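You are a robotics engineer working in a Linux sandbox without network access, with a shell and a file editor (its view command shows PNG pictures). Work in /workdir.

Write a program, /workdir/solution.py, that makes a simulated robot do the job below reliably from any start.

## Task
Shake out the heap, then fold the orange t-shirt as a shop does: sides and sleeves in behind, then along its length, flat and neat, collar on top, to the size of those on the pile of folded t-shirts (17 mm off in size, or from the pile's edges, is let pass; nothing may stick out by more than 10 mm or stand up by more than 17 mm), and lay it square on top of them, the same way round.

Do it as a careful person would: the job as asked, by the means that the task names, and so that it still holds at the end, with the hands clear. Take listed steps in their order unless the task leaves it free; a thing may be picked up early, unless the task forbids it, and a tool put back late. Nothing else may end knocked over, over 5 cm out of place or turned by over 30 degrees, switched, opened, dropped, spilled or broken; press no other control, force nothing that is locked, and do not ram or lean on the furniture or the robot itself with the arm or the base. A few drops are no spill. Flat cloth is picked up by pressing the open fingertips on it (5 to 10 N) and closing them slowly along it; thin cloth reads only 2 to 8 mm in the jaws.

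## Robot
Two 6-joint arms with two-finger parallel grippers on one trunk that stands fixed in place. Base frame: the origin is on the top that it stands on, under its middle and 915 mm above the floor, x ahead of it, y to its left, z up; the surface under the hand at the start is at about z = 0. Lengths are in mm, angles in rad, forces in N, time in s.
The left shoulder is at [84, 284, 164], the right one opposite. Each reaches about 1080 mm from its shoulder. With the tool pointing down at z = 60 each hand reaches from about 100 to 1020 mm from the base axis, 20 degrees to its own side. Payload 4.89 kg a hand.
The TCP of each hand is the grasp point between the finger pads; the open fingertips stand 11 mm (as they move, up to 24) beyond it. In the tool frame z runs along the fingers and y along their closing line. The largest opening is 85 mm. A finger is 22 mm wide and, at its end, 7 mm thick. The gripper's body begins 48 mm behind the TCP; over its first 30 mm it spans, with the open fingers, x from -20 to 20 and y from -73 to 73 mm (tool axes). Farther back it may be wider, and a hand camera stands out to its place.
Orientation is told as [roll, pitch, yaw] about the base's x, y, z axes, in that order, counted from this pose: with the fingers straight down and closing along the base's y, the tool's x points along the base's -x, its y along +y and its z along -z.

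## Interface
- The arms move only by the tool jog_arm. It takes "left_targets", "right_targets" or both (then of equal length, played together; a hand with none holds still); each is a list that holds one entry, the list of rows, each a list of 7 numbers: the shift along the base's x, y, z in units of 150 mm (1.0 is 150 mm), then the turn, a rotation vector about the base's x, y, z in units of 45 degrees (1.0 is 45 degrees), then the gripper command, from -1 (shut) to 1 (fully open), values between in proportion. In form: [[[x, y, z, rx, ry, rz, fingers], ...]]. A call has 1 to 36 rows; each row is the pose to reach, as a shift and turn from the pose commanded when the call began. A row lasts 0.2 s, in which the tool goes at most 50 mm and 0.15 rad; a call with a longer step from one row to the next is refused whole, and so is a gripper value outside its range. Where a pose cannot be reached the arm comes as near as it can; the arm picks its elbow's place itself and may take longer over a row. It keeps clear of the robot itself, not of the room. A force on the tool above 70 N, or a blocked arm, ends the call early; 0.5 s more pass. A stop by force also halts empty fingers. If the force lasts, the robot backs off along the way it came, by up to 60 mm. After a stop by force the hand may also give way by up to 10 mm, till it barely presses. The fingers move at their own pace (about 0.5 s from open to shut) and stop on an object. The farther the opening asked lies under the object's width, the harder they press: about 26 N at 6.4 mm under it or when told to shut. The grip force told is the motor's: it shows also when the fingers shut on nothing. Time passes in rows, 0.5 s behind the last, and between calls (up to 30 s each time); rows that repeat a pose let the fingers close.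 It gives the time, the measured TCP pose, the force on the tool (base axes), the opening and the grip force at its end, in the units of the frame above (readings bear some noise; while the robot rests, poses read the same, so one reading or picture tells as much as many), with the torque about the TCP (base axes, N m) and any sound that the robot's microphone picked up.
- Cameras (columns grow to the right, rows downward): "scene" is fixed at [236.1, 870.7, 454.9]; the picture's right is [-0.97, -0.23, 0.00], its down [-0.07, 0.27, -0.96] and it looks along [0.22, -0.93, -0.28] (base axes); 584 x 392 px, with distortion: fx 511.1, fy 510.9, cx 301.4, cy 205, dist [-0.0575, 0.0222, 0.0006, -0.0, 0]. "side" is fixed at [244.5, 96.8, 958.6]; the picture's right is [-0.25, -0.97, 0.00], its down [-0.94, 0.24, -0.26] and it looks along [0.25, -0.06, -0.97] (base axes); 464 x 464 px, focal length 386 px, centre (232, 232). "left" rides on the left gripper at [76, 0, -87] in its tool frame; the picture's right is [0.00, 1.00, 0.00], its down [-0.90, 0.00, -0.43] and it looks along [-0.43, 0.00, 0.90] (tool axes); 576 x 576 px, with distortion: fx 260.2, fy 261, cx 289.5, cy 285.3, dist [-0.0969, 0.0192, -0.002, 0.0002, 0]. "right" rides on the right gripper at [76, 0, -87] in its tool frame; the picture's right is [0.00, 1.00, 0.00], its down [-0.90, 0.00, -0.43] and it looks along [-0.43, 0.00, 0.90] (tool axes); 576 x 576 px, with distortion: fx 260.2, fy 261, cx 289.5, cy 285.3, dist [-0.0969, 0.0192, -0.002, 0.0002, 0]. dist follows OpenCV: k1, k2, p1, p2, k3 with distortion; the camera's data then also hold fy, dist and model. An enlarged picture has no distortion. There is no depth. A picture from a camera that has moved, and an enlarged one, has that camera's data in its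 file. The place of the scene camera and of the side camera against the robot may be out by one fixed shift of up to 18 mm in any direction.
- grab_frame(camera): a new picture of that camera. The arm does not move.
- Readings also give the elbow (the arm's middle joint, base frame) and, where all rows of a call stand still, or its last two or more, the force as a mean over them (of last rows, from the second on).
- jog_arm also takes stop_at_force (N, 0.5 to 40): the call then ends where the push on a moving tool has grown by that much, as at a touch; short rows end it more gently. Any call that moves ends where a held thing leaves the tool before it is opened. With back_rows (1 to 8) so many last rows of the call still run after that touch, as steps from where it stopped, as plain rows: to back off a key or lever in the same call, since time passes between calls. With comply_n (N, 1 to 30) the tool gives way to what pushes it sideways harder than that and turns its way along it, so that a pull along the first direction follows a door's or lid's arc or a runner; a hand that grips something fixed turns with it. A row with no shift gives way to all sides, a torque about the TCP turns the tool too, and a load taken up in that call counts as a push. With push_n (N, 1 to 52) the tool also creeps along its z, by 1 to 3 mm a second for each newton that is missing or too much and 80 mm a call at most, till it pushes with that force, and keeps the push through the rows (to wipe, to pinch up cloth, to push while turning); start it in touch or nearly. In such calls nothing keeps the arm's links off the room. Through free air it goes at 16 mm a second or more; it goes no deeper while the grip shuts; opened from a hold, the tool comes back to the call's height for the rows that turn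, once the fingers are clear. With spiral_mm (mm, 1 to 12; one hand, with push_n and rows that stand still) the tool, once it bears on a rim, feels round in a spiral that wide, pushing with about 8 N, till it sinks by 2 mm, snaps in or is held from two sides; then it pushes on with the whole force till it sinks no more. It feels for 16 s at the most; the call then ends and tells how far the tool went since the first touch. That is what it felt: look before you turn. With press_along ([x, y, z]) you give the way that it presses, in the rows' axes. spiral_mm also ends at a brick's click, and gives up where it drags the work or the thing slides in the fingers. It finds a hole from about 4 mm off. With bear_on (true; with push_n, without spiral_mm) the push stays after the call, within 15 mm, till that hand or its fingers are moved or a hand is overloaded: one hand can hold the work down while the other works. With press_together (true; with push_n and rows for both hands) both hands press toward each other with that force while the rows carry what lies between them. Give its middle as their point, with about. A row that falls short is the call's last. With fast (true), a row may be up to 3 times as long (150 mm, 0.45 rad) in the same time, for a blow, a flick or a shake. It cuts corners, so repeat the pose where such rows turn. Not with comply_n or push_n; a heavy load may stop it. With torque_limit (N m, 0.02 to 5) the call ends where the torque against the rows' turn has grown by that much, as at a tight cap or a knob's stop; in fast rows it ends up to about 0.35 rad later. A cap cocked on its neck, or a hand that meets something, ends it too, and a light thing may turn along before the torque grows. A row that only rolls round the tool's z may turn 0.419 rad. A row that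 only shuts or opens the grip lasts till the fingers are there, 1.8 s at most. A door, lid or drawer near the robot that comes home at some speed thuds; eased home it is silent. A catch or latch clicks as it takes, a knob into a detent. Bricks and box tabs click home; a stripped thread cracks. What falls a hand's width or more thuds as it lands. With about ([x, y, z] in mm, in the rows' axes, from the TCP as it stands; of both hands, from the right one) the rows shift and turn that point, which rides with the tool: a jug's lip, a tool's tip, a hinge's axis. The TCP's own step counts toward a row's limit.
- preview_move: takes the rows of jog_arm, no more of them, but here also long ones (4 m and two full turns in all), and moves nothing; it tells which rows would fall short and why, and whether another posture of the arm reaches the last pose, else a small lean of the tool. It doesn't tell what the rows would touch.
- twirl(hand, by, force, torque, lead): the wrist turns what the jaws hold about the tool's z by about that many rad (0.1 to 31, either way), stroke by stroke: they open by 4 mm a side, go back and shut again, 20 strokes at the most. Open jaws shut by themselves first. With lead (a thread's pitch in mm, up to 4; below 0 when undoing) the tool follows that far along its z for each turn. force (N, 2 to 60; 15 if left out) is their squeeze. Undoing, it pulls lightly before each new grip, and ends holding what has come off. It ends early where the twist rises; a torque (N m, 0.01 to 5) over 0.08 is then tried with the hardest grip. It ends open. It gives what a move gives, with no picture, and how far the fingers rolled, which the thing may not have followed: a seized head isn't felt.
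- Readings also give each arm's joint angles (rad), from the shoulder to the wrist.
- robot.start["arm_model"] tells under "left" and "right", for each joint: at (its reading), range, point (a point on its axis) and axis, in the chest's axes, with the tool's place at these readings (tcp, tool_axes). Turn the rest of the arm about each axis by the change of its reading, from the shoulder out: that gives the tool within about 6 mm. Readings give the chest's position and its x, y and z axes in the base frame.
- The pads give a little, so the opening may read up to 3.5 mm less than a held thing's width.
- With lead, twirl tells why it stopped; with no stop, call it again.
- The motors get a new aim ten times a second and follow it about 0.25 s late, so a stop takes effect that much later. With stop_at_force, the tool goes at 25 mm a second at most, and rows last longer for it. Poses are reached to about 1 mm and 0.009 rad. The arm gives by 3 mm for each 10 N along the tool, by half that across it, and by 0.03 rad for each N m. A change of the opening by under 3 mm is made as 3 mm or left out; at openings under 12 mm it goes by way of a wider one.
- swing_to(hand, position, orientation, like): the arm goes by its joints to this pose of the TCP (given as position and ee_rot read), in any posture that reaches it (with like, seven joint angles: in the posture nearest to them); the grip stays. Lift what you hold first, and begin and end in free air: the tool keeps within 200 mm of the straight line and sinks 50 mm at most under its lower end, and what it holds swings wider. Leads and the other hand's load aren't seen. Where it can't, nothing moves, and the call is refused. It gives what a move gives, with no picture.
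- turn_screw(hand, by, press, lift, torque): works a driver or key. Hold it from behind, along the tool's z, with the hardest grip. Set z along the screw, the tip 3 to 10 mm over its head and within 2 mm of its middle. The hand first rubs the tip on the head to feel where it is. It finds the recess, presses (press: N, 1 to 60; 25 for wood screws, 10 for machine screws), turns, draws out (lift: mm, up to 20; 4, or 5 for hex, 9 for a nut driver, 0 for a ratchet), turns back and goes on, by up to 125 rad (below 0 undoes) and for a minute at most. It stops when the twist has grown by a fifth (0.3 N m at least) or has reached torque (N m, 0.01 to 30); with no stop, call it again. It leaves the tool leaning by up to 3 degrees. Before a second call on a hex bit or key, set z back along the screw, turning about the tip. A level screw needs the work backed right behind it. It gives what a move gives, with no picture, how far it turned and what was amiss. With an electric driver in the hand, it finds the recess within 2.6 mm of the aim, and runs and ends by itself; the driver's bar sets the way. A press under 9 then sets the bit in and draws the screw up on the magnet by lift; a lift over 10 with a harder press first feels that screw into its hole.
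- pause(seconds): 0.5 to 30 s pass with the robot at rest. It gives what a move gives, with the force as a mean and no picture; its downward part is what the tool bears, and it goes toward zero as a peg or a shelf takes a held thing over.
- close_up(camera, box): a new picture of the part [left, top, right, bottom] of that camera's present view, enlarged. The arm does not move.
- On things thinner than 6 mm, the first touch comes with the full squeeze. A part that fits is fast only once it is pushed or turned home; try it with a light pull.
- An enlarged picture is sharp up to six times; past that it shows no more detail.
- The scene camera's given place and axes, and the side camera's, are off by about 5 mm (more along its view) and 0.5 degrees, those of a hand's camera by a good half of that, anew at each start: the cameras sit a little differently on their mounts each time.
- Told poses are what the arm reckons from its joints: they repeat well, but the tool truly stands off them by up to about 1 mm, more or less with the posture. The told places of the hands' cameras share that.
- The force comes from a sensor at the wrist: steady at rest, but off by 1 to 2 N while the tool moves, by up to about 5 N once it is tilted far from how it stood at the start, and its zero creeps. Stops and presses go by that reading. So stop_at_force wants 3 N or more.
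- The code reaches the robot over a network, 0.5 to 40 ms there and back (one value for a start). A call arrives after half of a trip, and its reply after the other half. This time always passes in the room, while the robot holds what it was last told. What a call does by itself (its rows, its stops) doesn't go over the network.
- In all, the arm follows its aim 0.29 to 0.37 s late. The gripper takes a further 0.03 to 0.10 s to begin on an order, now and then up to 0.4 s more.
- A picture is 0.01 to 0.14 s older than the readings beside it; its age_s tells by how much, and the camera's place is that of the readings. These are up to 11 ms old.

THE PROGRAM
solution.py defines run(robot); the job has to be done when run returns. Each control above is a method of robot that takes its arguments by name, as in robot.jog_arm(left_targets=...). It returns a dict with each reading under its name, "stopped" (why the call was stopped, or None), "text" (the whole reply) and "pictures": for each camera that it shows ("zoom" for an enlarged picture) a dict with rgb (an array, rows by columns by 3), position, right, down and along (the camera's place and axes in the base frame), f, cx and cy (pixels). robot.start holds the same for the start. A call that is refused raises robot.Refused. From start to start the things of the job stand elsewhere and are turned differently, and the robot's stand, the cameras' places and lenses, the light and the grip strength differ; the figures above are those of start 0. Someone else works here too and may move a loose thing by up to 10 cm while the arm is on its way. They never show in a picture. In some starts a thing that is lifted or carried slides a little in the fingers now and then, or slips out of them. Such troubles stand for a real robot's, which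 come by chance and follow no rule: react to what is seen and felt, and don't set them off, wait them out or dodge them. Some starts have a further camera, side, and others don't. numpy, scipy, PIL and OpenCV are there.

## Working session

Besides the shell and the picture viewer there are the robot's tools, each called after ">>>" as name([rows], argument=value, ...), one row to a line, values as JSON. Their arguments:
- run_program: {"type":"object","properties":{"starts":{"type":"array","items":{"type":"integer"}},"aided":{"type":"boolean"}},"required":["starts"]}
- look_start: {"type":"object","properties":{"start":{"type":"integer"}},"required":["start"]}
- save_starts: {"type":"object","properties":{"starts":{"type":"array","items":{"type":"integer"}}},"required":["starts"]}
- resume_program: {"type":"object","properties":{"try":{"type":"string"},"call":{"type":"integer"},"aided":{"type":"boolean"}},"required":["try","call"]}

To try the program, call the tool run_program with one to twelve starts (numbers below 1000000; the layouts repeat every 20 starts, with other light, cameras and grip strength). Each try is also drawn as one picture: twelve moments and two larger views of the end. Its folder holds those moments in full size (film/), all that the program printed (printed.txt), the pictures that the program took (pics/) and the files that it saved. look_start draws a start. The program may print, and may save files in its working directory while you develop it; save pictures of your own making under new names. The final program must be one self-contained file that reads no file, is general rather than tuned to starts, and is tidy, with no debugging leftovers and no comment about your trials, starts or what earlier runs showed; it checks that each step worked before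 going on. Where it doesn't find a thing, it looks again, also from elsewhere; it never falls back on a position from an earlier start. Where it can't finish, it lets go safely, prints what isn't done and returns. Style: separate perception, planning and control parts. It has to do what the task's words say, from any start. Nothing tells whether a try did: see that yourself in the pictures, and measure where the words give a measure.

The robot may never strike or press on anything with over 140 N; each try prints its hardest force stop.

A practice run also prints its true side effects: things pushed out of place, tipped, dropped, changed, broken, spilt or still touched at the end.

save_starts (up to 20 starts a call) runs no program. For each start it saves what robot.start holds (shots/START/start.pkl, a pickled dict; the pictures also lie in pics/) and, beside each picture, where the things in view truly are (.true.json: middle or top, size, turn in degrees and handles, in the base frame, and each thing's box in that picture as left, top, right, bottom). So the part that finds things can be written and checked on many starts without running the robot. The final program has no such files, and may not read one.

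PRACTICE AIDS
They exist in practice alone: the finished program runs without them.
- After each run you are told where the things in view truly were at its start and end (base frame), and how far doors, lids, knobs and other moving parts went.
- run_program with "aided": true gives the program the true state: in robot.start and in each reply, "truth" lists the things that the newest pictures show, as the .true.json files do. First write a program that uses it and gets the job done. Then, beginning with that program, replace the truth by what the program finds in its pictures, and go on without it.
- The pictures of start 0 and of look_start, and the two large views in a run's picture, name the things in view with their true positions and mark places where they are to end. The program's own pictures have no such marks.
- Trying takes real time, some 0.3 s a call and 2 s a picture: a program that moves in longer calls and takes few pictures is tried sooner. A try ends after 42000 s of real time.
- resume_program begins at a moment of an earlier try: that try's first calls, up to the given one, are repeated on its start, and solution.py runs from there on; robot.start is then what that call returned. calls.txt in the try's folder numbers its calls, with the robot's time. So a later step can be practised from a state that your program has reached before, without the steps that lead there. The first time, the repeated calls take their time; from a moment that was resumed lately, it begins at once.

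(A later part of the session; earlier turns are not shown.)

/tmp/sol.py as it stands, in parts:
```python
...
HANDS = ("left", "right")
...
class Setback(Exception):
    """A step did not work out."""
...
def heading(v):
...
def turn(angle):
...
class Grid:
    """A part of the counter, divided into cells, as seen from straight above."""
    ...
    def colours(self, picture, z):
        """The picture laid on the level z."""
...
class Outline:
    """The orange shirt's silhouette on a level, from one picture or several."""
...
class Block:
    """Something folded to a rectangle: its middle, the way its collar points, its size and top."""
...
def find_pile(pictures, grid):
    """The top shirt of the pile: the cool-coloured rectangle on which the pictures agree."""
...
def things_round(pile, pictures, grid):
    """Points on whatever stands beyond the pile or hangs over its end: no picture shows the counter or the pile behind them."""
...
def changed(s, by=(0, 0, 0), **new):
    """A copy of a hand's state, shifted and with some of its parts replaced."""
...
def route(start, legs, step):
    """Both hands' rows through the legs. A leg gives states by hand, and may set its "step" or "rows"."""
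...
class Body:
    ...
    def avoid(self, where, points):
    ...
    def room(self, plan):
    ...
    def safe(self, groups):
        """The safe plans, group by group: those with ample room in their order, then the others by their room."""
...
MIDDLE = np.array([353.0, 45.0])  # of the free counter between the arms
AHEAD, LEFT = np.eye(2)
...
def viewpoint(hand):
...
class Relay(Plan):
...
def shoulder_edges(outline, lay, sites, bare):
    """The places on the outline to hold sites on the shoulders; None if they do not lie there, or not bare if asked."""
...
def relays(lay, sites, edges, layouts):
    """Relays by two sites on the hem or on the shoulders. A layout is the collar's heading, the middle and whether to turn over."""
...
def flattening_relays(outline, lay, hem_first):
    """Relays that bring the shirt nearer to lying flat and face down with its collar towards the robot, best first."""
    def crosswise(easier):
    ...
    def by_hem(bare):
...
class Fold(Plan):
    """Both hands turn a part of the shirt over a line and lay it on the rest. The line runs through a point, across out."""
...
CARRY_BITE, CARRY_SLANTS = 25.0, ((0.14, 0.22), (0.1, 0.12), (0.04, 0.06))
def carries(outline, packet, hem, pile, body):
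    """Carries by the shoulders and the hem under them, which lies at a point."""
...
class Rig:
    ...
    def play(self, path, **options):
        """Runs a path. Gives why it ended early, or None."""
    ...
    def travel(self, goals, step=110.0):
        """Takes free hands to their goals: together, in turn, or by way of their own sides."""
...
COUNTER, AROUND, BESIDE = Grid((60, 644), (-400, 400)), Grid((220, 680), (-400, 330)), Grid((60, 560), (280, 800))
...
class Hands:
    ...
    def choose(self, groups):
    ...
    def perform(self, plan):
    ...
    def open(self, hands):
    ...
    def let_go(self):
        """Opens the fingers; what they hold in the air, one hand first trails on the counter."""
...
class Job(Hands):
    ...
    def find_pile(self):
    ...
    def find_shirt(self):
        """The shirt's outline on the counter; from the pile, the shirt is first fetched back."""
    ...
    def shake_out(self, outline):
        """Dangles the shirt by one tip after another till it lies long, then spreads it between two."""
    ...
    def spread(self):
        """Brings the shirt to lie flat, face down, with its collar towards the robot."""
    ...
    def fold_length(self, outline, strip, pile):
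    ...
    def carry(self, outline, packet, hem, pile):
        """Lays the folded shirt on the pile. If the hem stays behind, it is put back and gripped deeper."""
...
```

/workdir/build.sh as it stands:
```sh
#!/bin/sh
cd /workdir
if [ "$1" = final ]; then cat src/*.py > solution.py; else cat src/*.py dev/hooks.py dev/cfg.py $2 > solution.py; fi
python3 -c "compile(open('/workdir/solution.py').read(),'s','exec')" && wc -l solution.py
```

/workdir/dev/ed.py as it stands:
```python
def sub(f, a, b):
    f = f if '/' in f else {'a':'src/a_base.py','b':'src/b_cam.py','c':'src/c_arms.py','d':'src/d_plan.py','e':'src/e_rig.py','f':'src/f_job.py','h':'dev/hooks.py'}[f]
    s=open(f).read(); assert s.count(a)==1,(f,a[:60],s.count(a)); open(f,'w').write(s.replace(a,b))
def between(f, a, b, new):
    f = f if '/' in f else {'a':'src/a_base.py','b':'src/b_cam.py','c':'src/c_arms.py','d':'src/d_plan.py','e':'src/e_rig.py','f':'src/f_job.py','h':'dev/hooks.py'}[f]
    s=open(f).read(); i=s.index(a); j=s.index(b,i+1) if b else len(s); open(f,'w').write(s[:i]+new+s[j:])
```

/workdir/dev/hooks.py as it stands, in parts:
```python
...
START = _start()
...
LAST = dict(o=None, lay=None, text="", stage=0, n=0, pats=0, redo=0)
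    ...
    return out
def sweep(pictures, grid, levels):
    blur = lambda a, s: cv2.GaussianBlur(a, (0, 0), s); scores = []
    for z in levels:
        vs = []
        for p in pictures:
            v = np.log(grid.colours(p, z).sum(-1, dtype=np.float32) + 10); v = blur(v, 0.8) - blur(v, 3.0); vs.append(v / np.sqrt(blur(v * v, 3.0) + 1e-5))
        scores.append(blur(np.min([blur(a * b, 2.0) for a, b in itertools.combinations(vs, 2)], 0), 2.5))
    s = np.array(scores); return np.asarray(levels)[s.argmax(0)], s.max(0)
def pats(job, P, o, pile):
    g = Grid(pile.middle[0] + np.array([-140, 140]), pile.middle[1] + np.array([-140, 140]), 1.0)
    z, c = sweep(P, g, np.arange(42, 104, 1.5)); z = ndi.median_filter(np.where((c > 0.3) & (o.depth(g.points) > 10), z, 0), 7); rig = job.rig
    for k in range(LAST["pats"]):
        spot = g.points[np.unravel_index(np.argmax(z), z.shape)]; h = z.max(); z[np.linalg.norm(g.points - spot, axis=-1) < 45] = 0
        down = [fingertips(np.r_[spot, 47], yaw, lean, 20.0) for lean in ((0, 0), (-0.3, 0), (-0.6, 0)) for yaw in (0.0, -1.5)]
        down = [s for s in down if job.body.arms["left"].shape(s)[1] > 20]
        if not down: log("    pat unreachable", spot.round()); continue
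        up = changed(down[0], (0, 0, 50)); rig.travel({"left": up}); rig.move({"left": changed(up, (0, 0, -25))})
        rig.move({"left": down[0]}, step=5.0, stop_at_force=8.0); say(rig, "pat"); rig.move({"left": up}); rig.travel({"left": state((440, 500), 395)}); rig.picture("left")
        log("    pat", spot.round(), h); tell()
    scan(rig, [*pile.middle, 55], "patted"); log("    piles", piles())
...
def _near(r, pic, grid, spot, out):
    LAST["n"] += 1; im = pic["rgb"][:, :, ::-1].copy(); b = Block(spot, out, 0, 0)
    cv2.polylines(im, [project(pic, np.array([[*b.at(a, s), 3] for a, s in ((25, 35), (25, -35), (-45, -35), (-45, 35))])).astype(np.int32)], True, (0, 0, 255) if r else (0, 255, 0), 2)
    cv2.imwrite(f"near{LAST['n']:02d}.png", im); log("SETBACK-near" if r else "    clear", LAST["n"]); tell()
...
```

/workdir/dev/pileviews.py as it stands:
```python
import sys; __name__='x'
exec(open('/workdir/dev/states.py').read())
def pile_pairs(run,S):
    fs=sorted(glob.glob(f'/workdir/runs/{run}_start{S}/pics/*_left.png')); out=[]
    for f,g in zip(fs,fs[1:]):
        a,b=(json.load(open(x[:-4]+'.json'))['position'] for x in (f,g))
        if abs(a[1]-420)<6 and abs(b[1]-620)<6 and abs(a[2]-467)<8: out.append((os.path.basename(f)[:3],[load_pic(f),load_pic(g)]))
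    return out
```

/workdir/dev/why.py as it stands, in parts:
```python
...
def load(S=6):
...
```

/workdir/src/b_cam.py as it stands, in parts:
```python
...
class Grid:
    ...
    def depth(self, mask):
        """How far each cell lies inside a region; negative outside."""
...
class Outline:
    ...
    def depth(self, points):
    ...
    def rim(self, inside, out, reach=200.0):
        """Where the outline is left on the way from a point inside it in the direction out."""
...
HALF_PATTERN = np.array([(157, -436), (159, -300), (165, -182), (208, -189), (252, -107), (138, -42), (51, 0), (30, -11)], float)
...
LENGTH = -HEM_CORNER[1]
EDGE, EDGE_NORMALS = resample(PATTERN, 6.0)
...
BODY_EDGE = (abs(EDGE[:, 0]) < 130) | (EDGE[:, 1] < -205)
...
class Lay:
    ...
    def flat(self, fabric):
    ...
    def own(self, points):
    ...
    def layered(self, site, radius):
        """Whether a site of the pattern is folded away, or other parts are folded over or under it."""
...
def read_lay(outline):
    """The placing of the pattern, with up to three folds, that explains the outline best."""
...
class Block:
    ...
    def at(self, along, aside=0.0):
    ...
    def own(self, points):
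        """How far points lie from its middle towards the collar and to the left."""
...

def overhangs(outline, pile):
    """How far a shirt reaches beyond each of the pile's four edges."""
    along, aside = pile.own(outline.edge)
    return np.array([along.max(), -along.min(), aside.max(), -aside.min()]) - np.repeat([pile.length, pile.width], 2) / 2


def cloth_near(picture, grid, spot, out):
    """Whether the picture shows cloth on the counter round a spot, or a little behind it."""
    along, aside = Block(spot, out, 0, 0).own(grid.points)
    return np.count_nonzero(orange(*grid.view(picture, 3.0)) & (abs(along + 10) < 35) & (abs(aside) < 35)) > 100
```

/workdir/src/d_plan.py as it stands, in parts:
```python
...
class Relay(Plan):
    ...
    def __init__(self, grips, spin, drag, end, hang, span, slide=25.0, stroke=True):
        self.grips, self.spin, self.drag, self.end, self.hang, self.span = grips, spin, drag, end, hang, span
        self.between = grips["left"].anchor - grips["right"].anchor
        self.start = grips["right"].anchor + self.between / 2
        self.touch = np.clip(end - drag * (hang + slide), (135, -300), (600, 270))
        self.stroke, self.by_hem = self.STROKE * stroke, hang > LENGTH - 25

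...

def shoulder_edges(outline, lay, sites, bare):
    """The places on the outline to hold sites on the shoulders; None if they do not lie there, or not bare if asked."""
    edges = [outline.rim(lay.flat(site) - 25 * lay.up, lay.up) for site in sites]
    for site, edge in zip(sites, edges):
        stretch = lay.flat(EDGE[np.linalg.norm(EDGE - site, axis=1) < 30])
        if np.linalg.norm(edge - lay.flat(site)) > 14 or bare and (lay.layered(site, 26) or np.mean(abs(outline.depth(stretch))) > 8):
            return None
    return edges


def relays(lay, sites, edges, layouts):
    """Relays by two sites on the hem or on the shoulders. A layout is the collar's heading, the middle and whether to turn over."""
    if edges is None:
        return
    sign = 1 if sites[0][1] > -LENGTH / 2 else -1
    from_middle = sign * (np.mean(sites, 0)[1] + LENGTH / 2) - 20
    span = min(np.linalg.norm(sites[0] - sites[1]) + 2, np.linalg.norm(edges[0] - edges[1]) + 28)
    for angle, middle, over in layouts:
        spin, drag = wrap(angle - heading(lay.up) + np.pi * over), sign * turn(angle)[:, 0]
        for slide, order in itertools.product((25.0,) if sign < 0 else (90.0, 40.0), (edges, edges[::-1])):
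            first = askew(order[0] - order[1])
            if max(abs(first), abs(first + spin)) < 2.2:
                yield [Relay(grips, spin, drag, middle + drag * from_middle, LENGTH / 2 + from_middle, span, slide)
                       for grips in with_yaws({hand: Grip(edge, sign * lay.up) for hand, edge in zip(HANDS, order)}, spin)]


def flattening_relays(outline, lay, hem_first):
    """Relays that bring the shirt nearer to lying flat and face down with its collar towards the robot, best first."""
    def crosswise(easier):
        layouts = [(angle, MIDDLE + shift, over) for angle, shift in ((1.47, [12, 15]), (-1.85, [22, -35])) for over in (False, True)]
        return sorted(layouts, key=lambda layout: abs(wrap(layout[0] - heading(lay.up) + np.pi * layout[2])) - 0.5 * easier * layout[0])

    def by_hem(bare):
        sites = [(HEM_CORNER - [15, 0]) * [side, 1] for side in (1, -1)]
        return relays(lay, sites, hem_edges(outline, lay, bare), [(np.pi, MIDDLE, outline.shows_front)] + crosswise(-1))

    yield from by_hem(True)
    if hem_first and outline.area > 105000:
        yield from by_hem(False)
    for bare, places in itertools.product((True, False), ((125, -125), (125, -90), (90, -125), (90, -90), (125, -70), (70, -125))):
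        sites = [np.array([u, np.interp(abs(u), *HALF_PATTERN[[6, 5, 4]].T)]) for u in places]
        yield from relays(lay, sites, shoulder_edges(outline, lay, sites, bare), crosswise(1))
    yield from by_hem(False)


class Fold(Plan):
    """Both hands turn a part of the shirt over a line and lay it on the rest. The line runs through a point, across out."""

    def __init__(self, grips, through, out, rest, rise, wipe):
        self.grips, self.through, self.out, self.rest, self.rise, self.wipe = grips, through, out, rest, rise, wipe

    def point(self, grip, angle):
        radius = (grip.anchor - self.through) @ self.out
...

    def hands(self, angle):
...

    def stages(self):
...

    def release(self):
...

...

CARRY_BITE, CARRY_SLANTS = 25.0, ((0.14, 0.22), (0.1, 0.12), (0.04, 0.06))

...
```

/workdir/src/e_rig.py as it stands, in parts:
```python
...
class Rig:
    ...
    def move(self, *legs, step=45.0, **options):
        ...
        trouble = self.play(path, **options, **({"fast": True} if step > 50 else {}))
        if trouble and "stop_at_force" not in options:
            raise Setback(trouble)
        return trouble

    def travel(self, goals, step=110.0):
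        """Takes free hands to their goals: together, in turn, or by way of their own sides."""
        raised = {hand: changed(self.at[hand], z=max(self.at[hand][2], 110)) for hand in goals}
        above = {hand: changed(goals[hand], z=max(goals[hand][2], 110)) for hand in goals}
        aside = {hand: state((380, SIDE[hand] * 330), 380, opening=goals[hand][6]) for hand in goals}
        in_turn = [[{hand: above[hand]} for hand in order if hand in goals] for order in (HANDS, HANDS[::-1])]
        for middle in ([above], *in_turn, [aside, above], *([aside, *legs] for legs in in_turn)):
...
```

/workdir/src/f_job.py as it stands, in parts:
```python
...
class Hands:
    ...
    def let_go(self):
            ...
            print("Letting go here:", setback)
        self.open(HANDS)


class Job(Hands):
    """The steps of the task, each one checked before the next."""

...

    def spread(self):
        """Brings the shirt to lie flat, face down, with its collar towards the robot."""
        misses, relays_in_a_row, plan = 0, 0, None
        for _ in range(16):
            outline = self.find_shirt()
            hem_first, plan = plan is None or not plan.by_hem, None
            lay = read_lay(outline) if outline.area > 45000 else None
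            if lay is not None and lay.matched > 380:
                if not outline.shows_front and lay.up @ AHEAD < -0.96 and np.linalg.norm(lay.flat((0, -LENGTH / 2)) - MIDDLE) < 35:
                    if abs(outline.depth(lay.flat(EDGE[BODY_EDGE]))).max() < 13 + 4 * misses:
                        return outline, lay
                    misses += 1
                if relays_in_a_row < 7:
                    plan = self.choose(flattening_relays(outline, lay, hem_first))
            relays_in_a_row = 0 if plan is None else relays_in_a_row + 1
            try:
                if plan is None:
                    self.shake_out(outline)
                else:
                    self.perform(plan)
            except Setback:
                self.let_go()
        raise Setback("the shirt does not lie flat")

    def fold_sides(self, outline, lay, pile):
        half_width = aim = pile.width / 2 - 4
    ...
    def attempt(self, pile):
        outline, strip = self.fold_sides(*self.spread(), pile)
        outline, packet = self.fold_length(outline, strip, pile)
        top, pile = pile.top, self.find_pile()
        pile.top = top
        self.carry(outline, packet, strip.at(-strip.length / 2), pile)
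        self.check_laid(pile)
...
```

View /tmp/m.png

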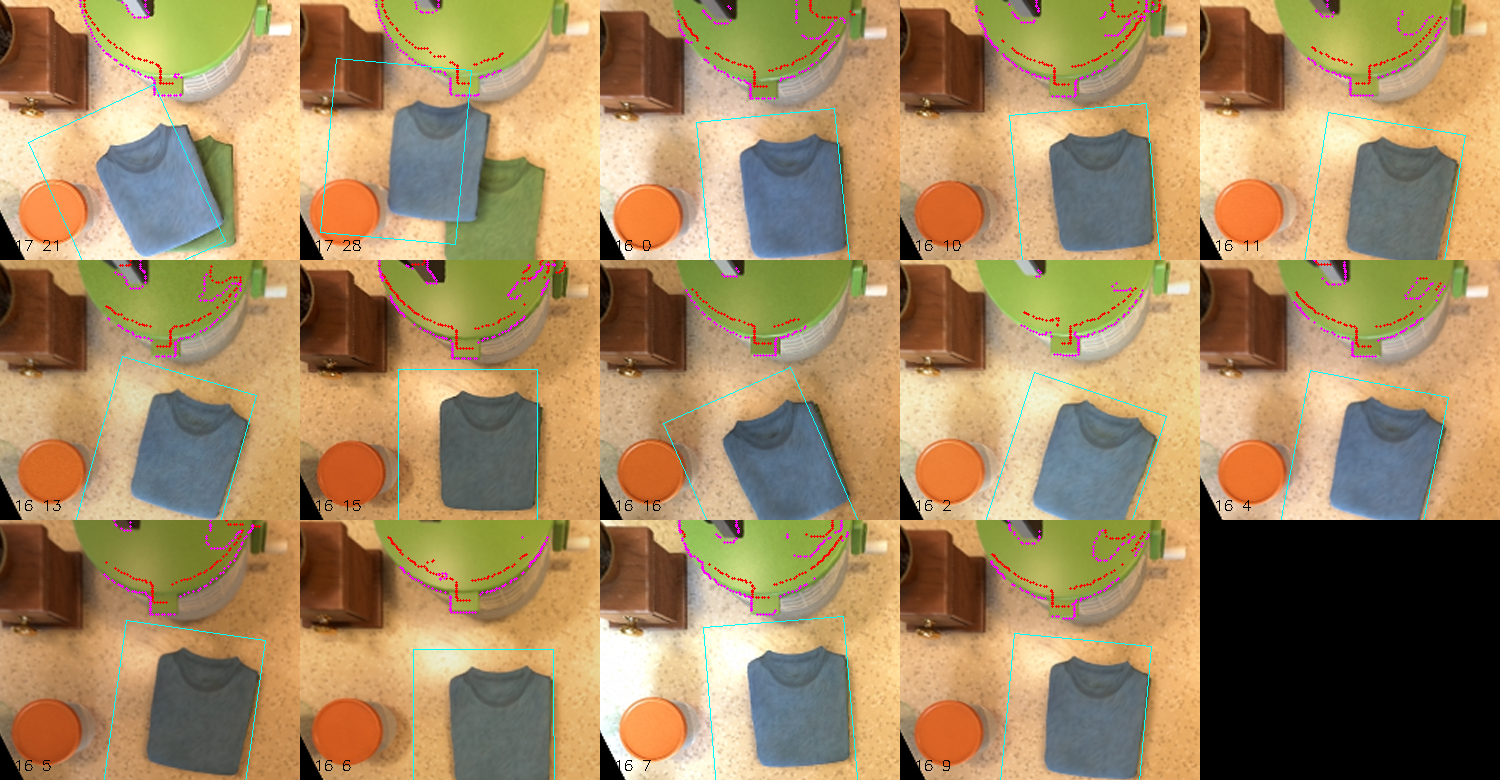

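```bash
cd /workdir && python3 - <<'E'
exec(open('/workdir/dev/ed.py').read())
# relay order
between('d','def shoulder_edges(','def relays(','''def shoulder_edges(outline, lay, sites, slack, bare):
    """The places on the outline to hold sites on the shoulders; None if they lie off by more than slack, or not bare if asked."""
    edges = [outline.rim(lay.flat(site) - (slack + 10) * lay.up, lay.up) for site in sites]
    for site, edge in zip(sites, edges):
        stretch = lay.flat(EDGE[np.linalg.norm(EDGE - site, axis=1) < 30])
        if np.linalg.norm(edge - lay.flat(site)) > slack or bare and (lay.layered(site, 26) or np.mean(abs(outline.depth(stretch))) > 8):
            return None
    return edges


''')
between('d','def flattening_relays(','    def crosswise','''def flattening_relays(outline, lay, done):
    """Relays that bring the shirt nearer to lying flat and face down with its collar towards the robot, best first.

    done tells of each relay made so far whether it held the hem. A body that lies twisted comes right only by the shoulders.
    """
''')
between('d','    yield from by_hem(True)','class Fold(','''    def by_shoulders(slack, bare):
        for places in ((125, -125), (125, -90), (90, -125), (90, -90), (125, -70), (70, -125)):
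            sites = [np.array([u, np.interp(abs(u), *HALF_PATTERN[[6, 5, 4]].T)]) for u in places]
            yield from relays(lay, sites, shoulder_edges(outline, lay, sites, slack, bare), crosswise(1))

    twisted = done[-1:] == [True] and lay.matched < 870 or done[-3:] == [True] * 3
    if not twisted:
        yield from by_hem(done[-2:] != [False] * 2)
    for slack, bare in ((14, True), (14, False), (35, False)):
        yield from by_shoulders(slack, bare)
    if not twisted:
        yield from by_hem(False)


''')
between('f','    def spread(self):','    def fold_sides','''    def spread(self):
        """Brings the shirt to lie flat, face down, with its collar towards the robot."""
        misses, done = 0, []
        for _ in range(18):
            outline, plan = self.find_shirt(), None
            lay = read_lay(outline) if outline.area > 45000 else None
            if lay is not None and lay.matched > 380:
                if not outline.shows_front and lay.up @ AHEAD < -0.96 and np.linalg.norm(lay.flat((0, -LENGTH / 2)) - MIDDLE) < 35:
                    if lay.matched > 1130 - 35 * misses and abs(outline.depth(lay.flat(EDGE[BODY_EDGE]))).max() < 14 + 2 * misses:
                        return outline, lay
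                    misses += 1
                if len(done) < 8:
                    plan = self.choose(flattening_relays(outline, lay, done))
            done = [] if plan is None else done + [plan.by_hem]
            try:
                if plan is None:
                    self.shake_out(outline)
                else:
                    self.perform(plan)
            except Setback:
                self.let_go()
        raise Setback("the shirt does not lie flat")

''')
sub('d','self.stroke, self.by_hem = self.STROKE * stroke, hang > LENGTH - 25','self.stroke, self.by_hem = self.STROKE * stroke, bool(hang > LENGTH - 25)')
# hem
sub('b','def overhangs(','''def hem_line(outline, strip):
    """A point on the hem of a shirt whose sides are folded in."""
    ends = [outline.rim(strip.at(-120, aside), -strip.up) for aside in np.linspace(-70, 70, 8)]
    return strip.at(np.median(strip.own(np.array(ends))[0]))


def overhangs(''')
sub('f','''        outline, packet = self.fold_length(outline, strip, pile)
''','''        hem = hem_line(outline, strip)
        outline, packet = self.fold_length(outline, strip, pile)
''')
sub('f','self.carry(outline, packet, strip.at(-strip.length / 2), pile)','self.carry(outline, packet, hem, pile)')
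sub('d','CARRY_BITE, CARRY_SLANTS = 25.0,','CARRY_BITE, CARRY_SLANTS = 30.0,')
sub('b','& (abs(along + 10) < 35) & (abs(aside) < 35)) > 100','& (along > -60) & (along < 35) & (abs(aside) < 35)) > 60')
sub('h','((25, 35), (25, -35), (-45, -35), (-45, 35))','((35, 35), (35, -35), (-60, -35), (-60, 35))')
# back off
sub('e','''        if trouble and "stop_at_force" not in options:
            raise Setback(trouble)
        return trouble
''','''        if trouble and "stop_at_force" not in options:
            self.back_off(path)
            raise Setback(trouble)
        return trouble

    def back_off(self, path):
        """After a stop, goes a few rows back along the path."""
        row = np.argmin(sum(np.linalg.norm(path[hand][:, :3] - self.at[hand][:3], axis=1) for hand in HANDS))
        self.play(route(self.at, [{hand: changed(path[hand][max(row - 2, 0)], opening=self.at[hand][6]) for hand in HANDS}], 30.0))
''')
sub('f','''        self.open(HANDS)

''','''        self.open(HANDS)
        with contextlib.suppress(Setback):
            self.rig.travel({hand: viewpoint(hand) for hand in HANDS})

''')
E
grep -n "near" runs/017_start2*/log.txt | head; ls runs/017_start28/near* runs/017_start21/near*; cat dev/mock.py | head -60
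```

```text
runs/017_start21/log.txt:135:SETBACK-near 3
runs/017_start21/log.txt:239:SETBACK-near 9
runs/017_start21/near03.png
runs/017_start21/near05.png
runs/017_start21/near06.png
runs/017_start21/near09.png
runs/017_start21/near11.png
runs/017_start21/near12.png
runs/017_start28/near03.png
runs/017_start28/near04.png
# dry run without physics: the drawn shirt follows the plans ideally.  usage: mock.py start [angle] [front]
import sys,os,pickle,numpy as np,cv2,json,glob,time
S=int(sys.argv[1]); D=f'/tmp/mock_start{S}'
os.makedirs(D,exist_ok=True); os.chdir(D); os.system(f'rm -f {D}/*')
exec(compile(open('/workdir/solution.py').read(),'solution.py','exec'))
Rot=Rotation
st=pickle.load(open(f'/workdir/shots/{S%20}/start.pkl','rb'))
for cam in ('side','scene','left'):
    b=[o for o in json.load(open(f'/workdir/shots/{S%20}/pics/000_{cam}.true.json'))['things'] if 'blue' in o['name']]
    if b: break
PILE=Block(np.array(b[0]['centre'][:2]),turn(np.radians(b[0]['yaw']+90))[:,0],178,220)
FINE=np.array([(u,v) for u in np.arange(-258,259,2.) for v in np.arange(-438,3,2.) if cv2.pointPolygonTest(PATTERN.astype(np.float32),(u,v),False)>=0])
INK=(abs(FINE[:,0])<60)&(abs(FINE[:,1]+172)<40)
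W=dict(P=(FINE-[0,-218])*[0.35,0.45]+[345,80],front=False,n=0)
def render(pos):
    im=np.zeros((800,1400,3),np.uint8); im[:]=(220,170,110)
    def px(P,z): k=(pos[2]-0)/(pos[2]-z); P=(P-pos[:2])*k; return np.stack([700-P[:,1],400-P[:,0]],1).astype(np.int32)
    cv2.fillPoly(im,[px(np.array([PILE.at(a,s) for a,s in ((-110,89),(-110,-89),(90,-89),(110,-50),(98,0),(110,50),(90,89))]),32)],(95,110,130))
    for p in px(W['P'],W.get('z',3)): cv2.circle(im,tuple(p.tolist()),2,(200,90,35),-1)
    if W['front']:
        for p in px(W['P'][INK],3): cv2.circle(im,tuple(p.tolist()),2,(60,70,80),-1)
    return dict(rgb=im,position=pos,right=np.array([0,-1,0.]),down=np.array([-1,0,0.]),along=np.array([0,0,-1.]),f=pos[2],cx=700,cy=400)
class R:
    class Refused(Exception): pass
    def __init__(s): s.start=st; s.r=dict(st,text='',stopped=None); s.n=0
    def jog_arm(s,left_targets=None,right_targets=None,fast=False,stop_at_force=None,**kw):
        s.n+=1; r=dict(s.r,stopped='touch' if stop_at_force==3 else None)
        for h,t in (('left',left_targets),('right',right_targets)):
            if t is None: continue
            a=np.vstack([np.zeros(7),t[0]]); assert len(a)<=37 and np.isfinite(a).all() and abs(a[:,6]).max()<=1
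            assert np.linalg.norm(np.diff(a[:,:3],axis=0),axis=1).max()*150<=(150 if fast else 50),('long',s.n)
            q=Rot.from_rotvec(a[:,3:6]*np.pi/4); assert (q[1:]*q[:-1].inv()).magnitude().max()<=(0.45 if fast else 0.15),('turn',s.n)
            p=np.array(r[h+'_position'])+a[-1,:3]*150
            if stop_at_force==3 and p[2]<66: p[2]=66
            r[h+'_position']=list(p); r[h+'_ee_rot']=list((q[-1]*Rot.from_euler('xyz',r[h+'_ee_rot'])).as_euler('xyz')); r[h+'_width']=max(2,(a[-1,6]+1)*42.5); n=len(a)-1
        r['clock']+=n*0.2+0.5; s.r=r; return r
    def preview_move(s,**k): assert len(k['left_targets'][0])<=36; return dict(s.r,text='fine')
    def pause(s,seconds): s.r=dict(s.r,stopped=None); return s.r
    def grab_frame(s,camera): return dict(s.r,pictures={camera:render(np.array(s.r.get(camera+'_position',[300,300,900.]))+[0,0,87])})
zoom=scan=tips=pats=lambda *a:None
def effect(r,self,plan,*a):
    if isinstance(plan,Carry) and LAST['stage']==1: W['Q']=W['P']; W['P']=W['P']-[150,0]
    if LAST['stage']!=len(list(plan.stages())): return
    if isinstance(plan,Carry): W['P']=W['Q']
    if isinstance(plan,Dangle): W['z']=3
    if isinstance(plan,Dangle): W['P']=np.c_[330+FINE[:,0]*0.25,plan.end[1]+SIDE[plan.hand]*(FINE[:,1]*1.1+20)]
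    elif isinstance(plan,Relay):
        if plan.stroke or plan.hang!=320:
            hem=plan.hang>410; up=plan.drag*(-1 if hem else 1); v=-416 if hem else plan.hang-436
            over=(turn(plan.spin)@plan.grips['left'].out)@plan.drag<0
            W['P']=plan.end+np.outer(FINE[:,1]-v,up)+np.outer(FINE[:,0],-normal(up)); W['front']=bool(W['front'])!=bool(over)
        else:
            l=Lay(np.radians(float(sys.argv[2])) if len(sys.argv)>2 else -2.2,(0,0)); l.shift=np.array([310,40])-l.flat((0,-215))+np.array([0,0])
            W['P']=Lay(l.angle,l.shift,((-AHEAD,-255),) ).place(FINE); W['front']=len(sys.argv)>3
    elif isinstance(plan,Fold):
        plan.level=plan.through@plan.out; W['P']=W['P']-np.clip(2*(W['P']@plan.out-plan.level+5),0,None)[:,None]*plan.out+np.clip(W['P']@plan.out-plan.level+5,0,10)[:,None]*plan.out
    else:
        d=W['P']-plan.packet.middle; W['P']=PILE.middle+np.outer(d@plan.packet.up,PILE.up)+np.outer(d@plan.packet.left,PILE.left); W['z']=47
wrap_fn(Job,'run_stage',after=effect)
r=R(); t=time.time(); run(r); print('clock',round(r.r['clock']),'calls',r.n,'cpu',round(time.time()-t))
```

```bash
cd /workdir && cat > dev/cfg.py <<'E'


_L = [23, 32, 34, 37, 38, 39, 20, 25, 31, 27, 22, 36]
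_K = _L.index(START) if START in _L else START % 12
TIME = -1.0
LAST.update(pats=3)
E
./build.sh && python3 dev/mock.py 20 && tail -8 /tmp/mock_start20/log.txt | cut -c1-200; cat src/*.py > /tmp/sol.py; cat > dev/feas.py <<'E'
exec(open('/workdir/dev/pileviews.py').read())
n,P=pile_pairs('017',28)[0]; T8=things_round(find_pile(P,BESIDE),P,BESIDE)
n,P=pile_pairs('016',0)[0]; T=np.vstack([T8,things_round(find_pile(P,BESIDE),P,BESIDE)])[::2]
def true_pile(S):
    for cam in ('side','scene','left'):
        try: b=[o for o in json.load(open(f'/workdir/shots/{S%20}/pics/000_{cam}.true.json'))['things'] if 'blue' in o['name']]
        except FileNotFoundError: continue
        if b: return Block(np.array(b[0]['centre'][:2]),turn(np.radians(b[0]['yaw']+90))[:,0],189,229,42)
class Box:
    def __init__(s,b): s.b=b
    def depth(s,P):
        al,asd=s.b.own(np.asarray(P,float)); return np.minimum(s.b.length/2-16-al,s.b.width/2-abs(asd))
    rim=Outline.rim
def feas(S,mid=(470,45),hem=555):
    body=load(S%20); body.avoid('x',T); pile=true_pile(S)
    if pile is None: return None
    packet=Block(np.array(mid,float),AHEAD,188,222); p=next(body.safe(carries(Box(packet),packet,np.array([hem,45.]),pile,body)),None)
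    if p is None: p=next(next(carries(Box(packet),packet,np.array([hem,45.]),pile,body)))
    return body,pile,p
E
python3 - <<'E'
exec(open('/workdir/dev/feas.py').read())
import time
for S in range(20):
    t=time.time(); r=feas(S)
    if r is None: print(S,'?'); continue
    body,pile,p=r
    print(S,pile.middle,round(np.degrees(heading(pile.up))),'room',round(body.room(p)),'hang',round(p.hang),[np.degrees(np.r_[p.path[k]["left"][4:6], p.path[k]["right"][4:6]]).round().astype(int).tolist() for k in (7,-1)],why(body,p)[1][:40],round(time.time()-t),flush=True)
E
```

```text
1499 solution.py
pile [302. 514.] 3.0 190 235 32.0 []
    room 57 {'right': 48}
  v1 s20 v1  Dangle
    room 16 {'left': -142, 'right': 0}
  v2 s20 v2  h320 -2 [-1  0]
    room 28 {'left': 54, 'right': 54}
  v3 s20 v3 m840 b189 f0 h380 -60 [0 1]
    room 53 {'left': -6, 'right': -6}
  v4 s20 v4 m1656 b3 f1 h416 -84 [1 0]
    sides [158, 160, 162, 164, 200, 179] [157, 160, 163, 163, 200, 182]
    room 17 {'left': 0, 'right': 0}
  v5 s20 v5 m1656 b3 f0 side 1 91 Fold
    sides [85, 85, 89, 89, 91, 93] [158, 158, 162, 164, 200, 181]
    room 36 {'left': 0, 'right': 0}
  v6 s20 v6  side -1 91 Fold
    widths [169, 171, 177, 179, 183, 187]
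    room 25 {'left': -90, 'right': 90}
  v7 s20 v7 strip 178 x 436 r6 Fold
  v8 s20 v8 packet 182 x 234 r2 d13
pile [302. 514.] 3.0 190 235 32.0 []
    leans [[-29, -2, -12, 17], [-40, -2, -41, 15], [-17, -1, -18, 11], [0, 0, -1, 11]] hang 164 open [68, 69] (0.14, 0.22)
    room 26 {'left': -90, 'right': 90}
    clear 1
    clear 2
  v9 s20 v9 laid 183 x 237 r3 d14 o[1,2,1,-3] 2
    piles []
END
clock 128 calls 70 cpu 6
[hold] t=113.8 real=6 L [431, 124, 179] F[0.0, 0.0, 0.0] w2 R [431, -33, 179] F[0.0, 0.0, 0.0] w2
    clear 1
    clear 2
[hold] t=118.9 real=6 L [243, 589, 248] F[0.0, 0.0, 0.0] w2 R [248, 426, 248] F[0.0, 0.0, 0.0] w2
[hold] t=122.2 real=6 L [349, 595, 78] F[0.0, 0.0, 0.0] w2 R [358, 433, 78] F[0.0, 0.0, 0.0] w2
  v9 s20 v9 laid 183 x 237 r3 d14 o[1,2,1,-3] 2
    piles []
END
0 [299. 514.] 5 room 27 hang 166 [[-40, -3, -41, 14], [0, 0, -1, 11]] right far row 19/28 [291. 427. 195.] yaw 1
1 [306. 584.] 23 room 25 hang 166 [[-37, -16, -27, 20], [18, 1, 21, 53]] arms (1, 7) row 26/30 [322. 681.  76.] [ 1
2 [273. 518.] -19 room 18 hang 166 [[-38, 13, -49, 17], [15, 7, -11, 4]] right wrist2 row 16/28 [171. 467. 223.]  6
3 ?
4 [284. 533.] -13 room 22 hang 166 [[-38, 15, -42, 21], [0, 0, -10, 8]] right wrist2 row 16/28 [185. 468. 224.]  5
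5 [300. 500.] -10 room 25 hang 166 [[-39, 7, -39, 13], [15, -14, -5, 7]] left things row 26/28 [378. 573.  87.] y 2
6 [270. 503.] 1 room 25 hang 166 [[-57, 10, -46, 11], [0, 0, -6, 6]] right wrist2 row 16/28 [189. 416. 224.]  2
7 [305. 506.] 4 room 26 hang 166 [[-40, -3, -35, 9], [0, 0, -1, 11]] right far row 13/28 [328. 419. 252.] yaw 2
8 [360. 621.] -4 room 5 hang 166 [[-40, 3, -26, 36], [-17, 7, 20, 33]] right things row 28/30 [418. 522.  84.]  20
9 [291. 510.] -6 room 25 hang 166 [[-40, 4, -39, 16], [-1, -6, -5, 6]] left things row 26/28 [370. 586.  89.] y 2
10 [304. 499.] 4 room 27 hang 166 [[-46, -3, -35, 9], [0, 0, 0, 6]] left things row 26/28 [369. 585.  89.] y 2
11 [283. 502.] -10 room 24 hang 166 [[-45, 8, -44, 14], [10, -8, -6, 1]] right wrist2 row 16/28 [188. 434. 225.]  3
12 ?
13 [296. 527.] -16 room 23 hang 166 [[-39, 11, -42, 18], [9, -9, -9, 9]] right wrist2 row 16/28 [194. 470. 225.]  8
14 ?
15 [305. 526.] -2 room 26 hang 166 [[-40, 1, -39, 19], [0, 0, 0, 11]] right far row 20/28 [311. 440. 176.] yaw 2
16 [275. 532.] 23 room 26 hang 166 [[-47, -7, -35, 10], [0, 0, -1, 18]] right post row 23/28 [353. 472. 104.] ya 3
17 [284. 527.] 11 room 25 hang 166 [[-46, -3, -37, 10], [0, 0, -3, 17]] right far row 21/28 [324. 447. 154.] yaw 2
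18 [285. 510.] 13 room 26 hang 166 [[-53, 0, -37, 9], [0, 0, -3, 11]] right far row 20/28 [310. 428. 176.] yaw 2
19 ?
```

```bash
cd /workdir && cat > dev/rel3.py <<'E'
import sys,glob,pickle,re,time
args=sys.argv[1:]; __name__='x'
exec(open('/tmp/sol.py').read())
_h=open('/workdir/dev/hooks.py').read(); exec(_h[_h.index('def sweep'):_h.index('def pats')])
def tile(f):
    m,P,top=pickle.load(open(f,'rb')); g=Grid(m[0]+np.array([-140,140]),m[1]+np.array([-140,140]),1.0); base=42 if m[2]>30 else 0
    t=time.time(); z,c=sweep(P,g,base+np.arange(-3,62,1.5)); t=time.time()-t
    o=Outline(P,g,base+15.0); ok=(c>0.3)&(o.depths>8); zz=ndi.median_filter(np.where(ok,z,0),7)
    im=cv2.applyColorMap(np.clip((zz-base)*5,0,255).astype(np.uint8),cv2.COLORMAP_TURBO); im[~ok]=0
    tag=re.sub(r'.*start','s',f)[:-4]+f' T{top} m{zz.max():.0f} md{np.median(zz[ok]):.0f}'
    cv2.putText(im,tag,(2,12),0,0.42,(255,255,255)); return np.vstack([g.colours(P[2],base+20)[:,:,::-1],im])
if args:
    ims=[tile(f) for a in args[1:] for f in sorted(glob.glob(a))]; n=int(args[0])
    while len(ims)%n: ims.append(ims[0]*0)
    cv2.imwrite('/tmp/m.png',np.vstack([np.hstack(ims[i:i+n]) for i in range(0,len(ims),n)]))
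E
python3 dev/rel3.py 6 'runs/017_start21/laid*.pkl' 'runs/017_start21/packet[128].pkl' runs/017_start28/packet2.pkl
```

```text
(no output)
```

View /tmp/m.png

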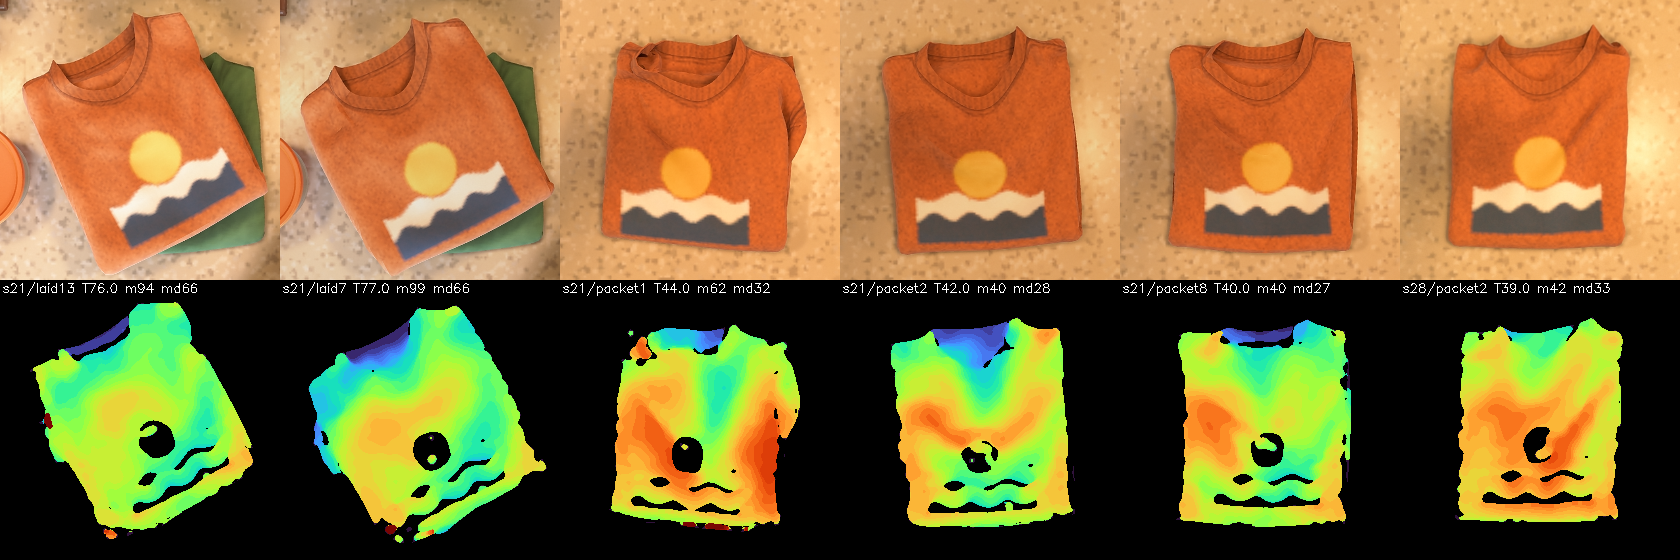

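```bash
cd /workdir && python3 - <<'E'
exec(open('/workdir/dev/ed.py').read())
sub('h','def pats(job','''def relief(P, g, levels, inside):
    z, c = sweep(P, g, levels); z = ndi.median_filter(z, 5)
    lab, _ = ndi.label(ndi.binary_opening(inside & (c > 0.3) & (ndi.morphological_gradient(z, 3) <= 3.1), np.ones((3, 3))))
    return np.where((lab > 0) & (np.bincount(lab.ravel()) > 500)[lab], z, 0)
def pats(job''')
sub('h','z, c = sweep(P, g, np.arange(42, 104, 1.5)); z = ndi.median_filter(np.where((c > 0.3) & (o.depth(g.points) > 10), z, 0), 7); rig = job.rig',
 'z = relief(P, g, np.arange(42, 104, 1.5), o.depth(g.points) > 10); rig = job.rig')
sub('dev/rel3.py','z,c=sweep(P,g,base+np.arange(-3,62,1.5)); t=time.time()-t\n    o=Outline(P,g,base+15.0); ok=(c>0.3)&(o.depths>8); zz=ndi.median_filter(np.where(ok,z,0),7)',
 'o=Outline(P,g,base+15.0); zz=relief(P,g,base+np.arange(1.5,62,1.5),o.depths>6); ok=zz>0')
sub('dev/rel3.py',"cv2.putText(im,tag","print(tag); cv2.putText(im,tag")
E
python3 dev/rel3.py 6 'runs/017_start21/laid*.pkl' 'runs/017_start21/packet[128].pkl' runs/017_start28/packet2.pkl; ./build.sh; rm -rf src_019; cp -r src src_019
```

```text
s21/laid13 T76.0 m80 md66
s21/laid7 T77.0 m76 md66
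s21/packet1 T44.0 m45 md32
s21/packet2 T42.0 m40 md28
s21/packet8 T40.0 m40 md27
s28/packet2 T39.0 m44 md33
1503 solution.py
```

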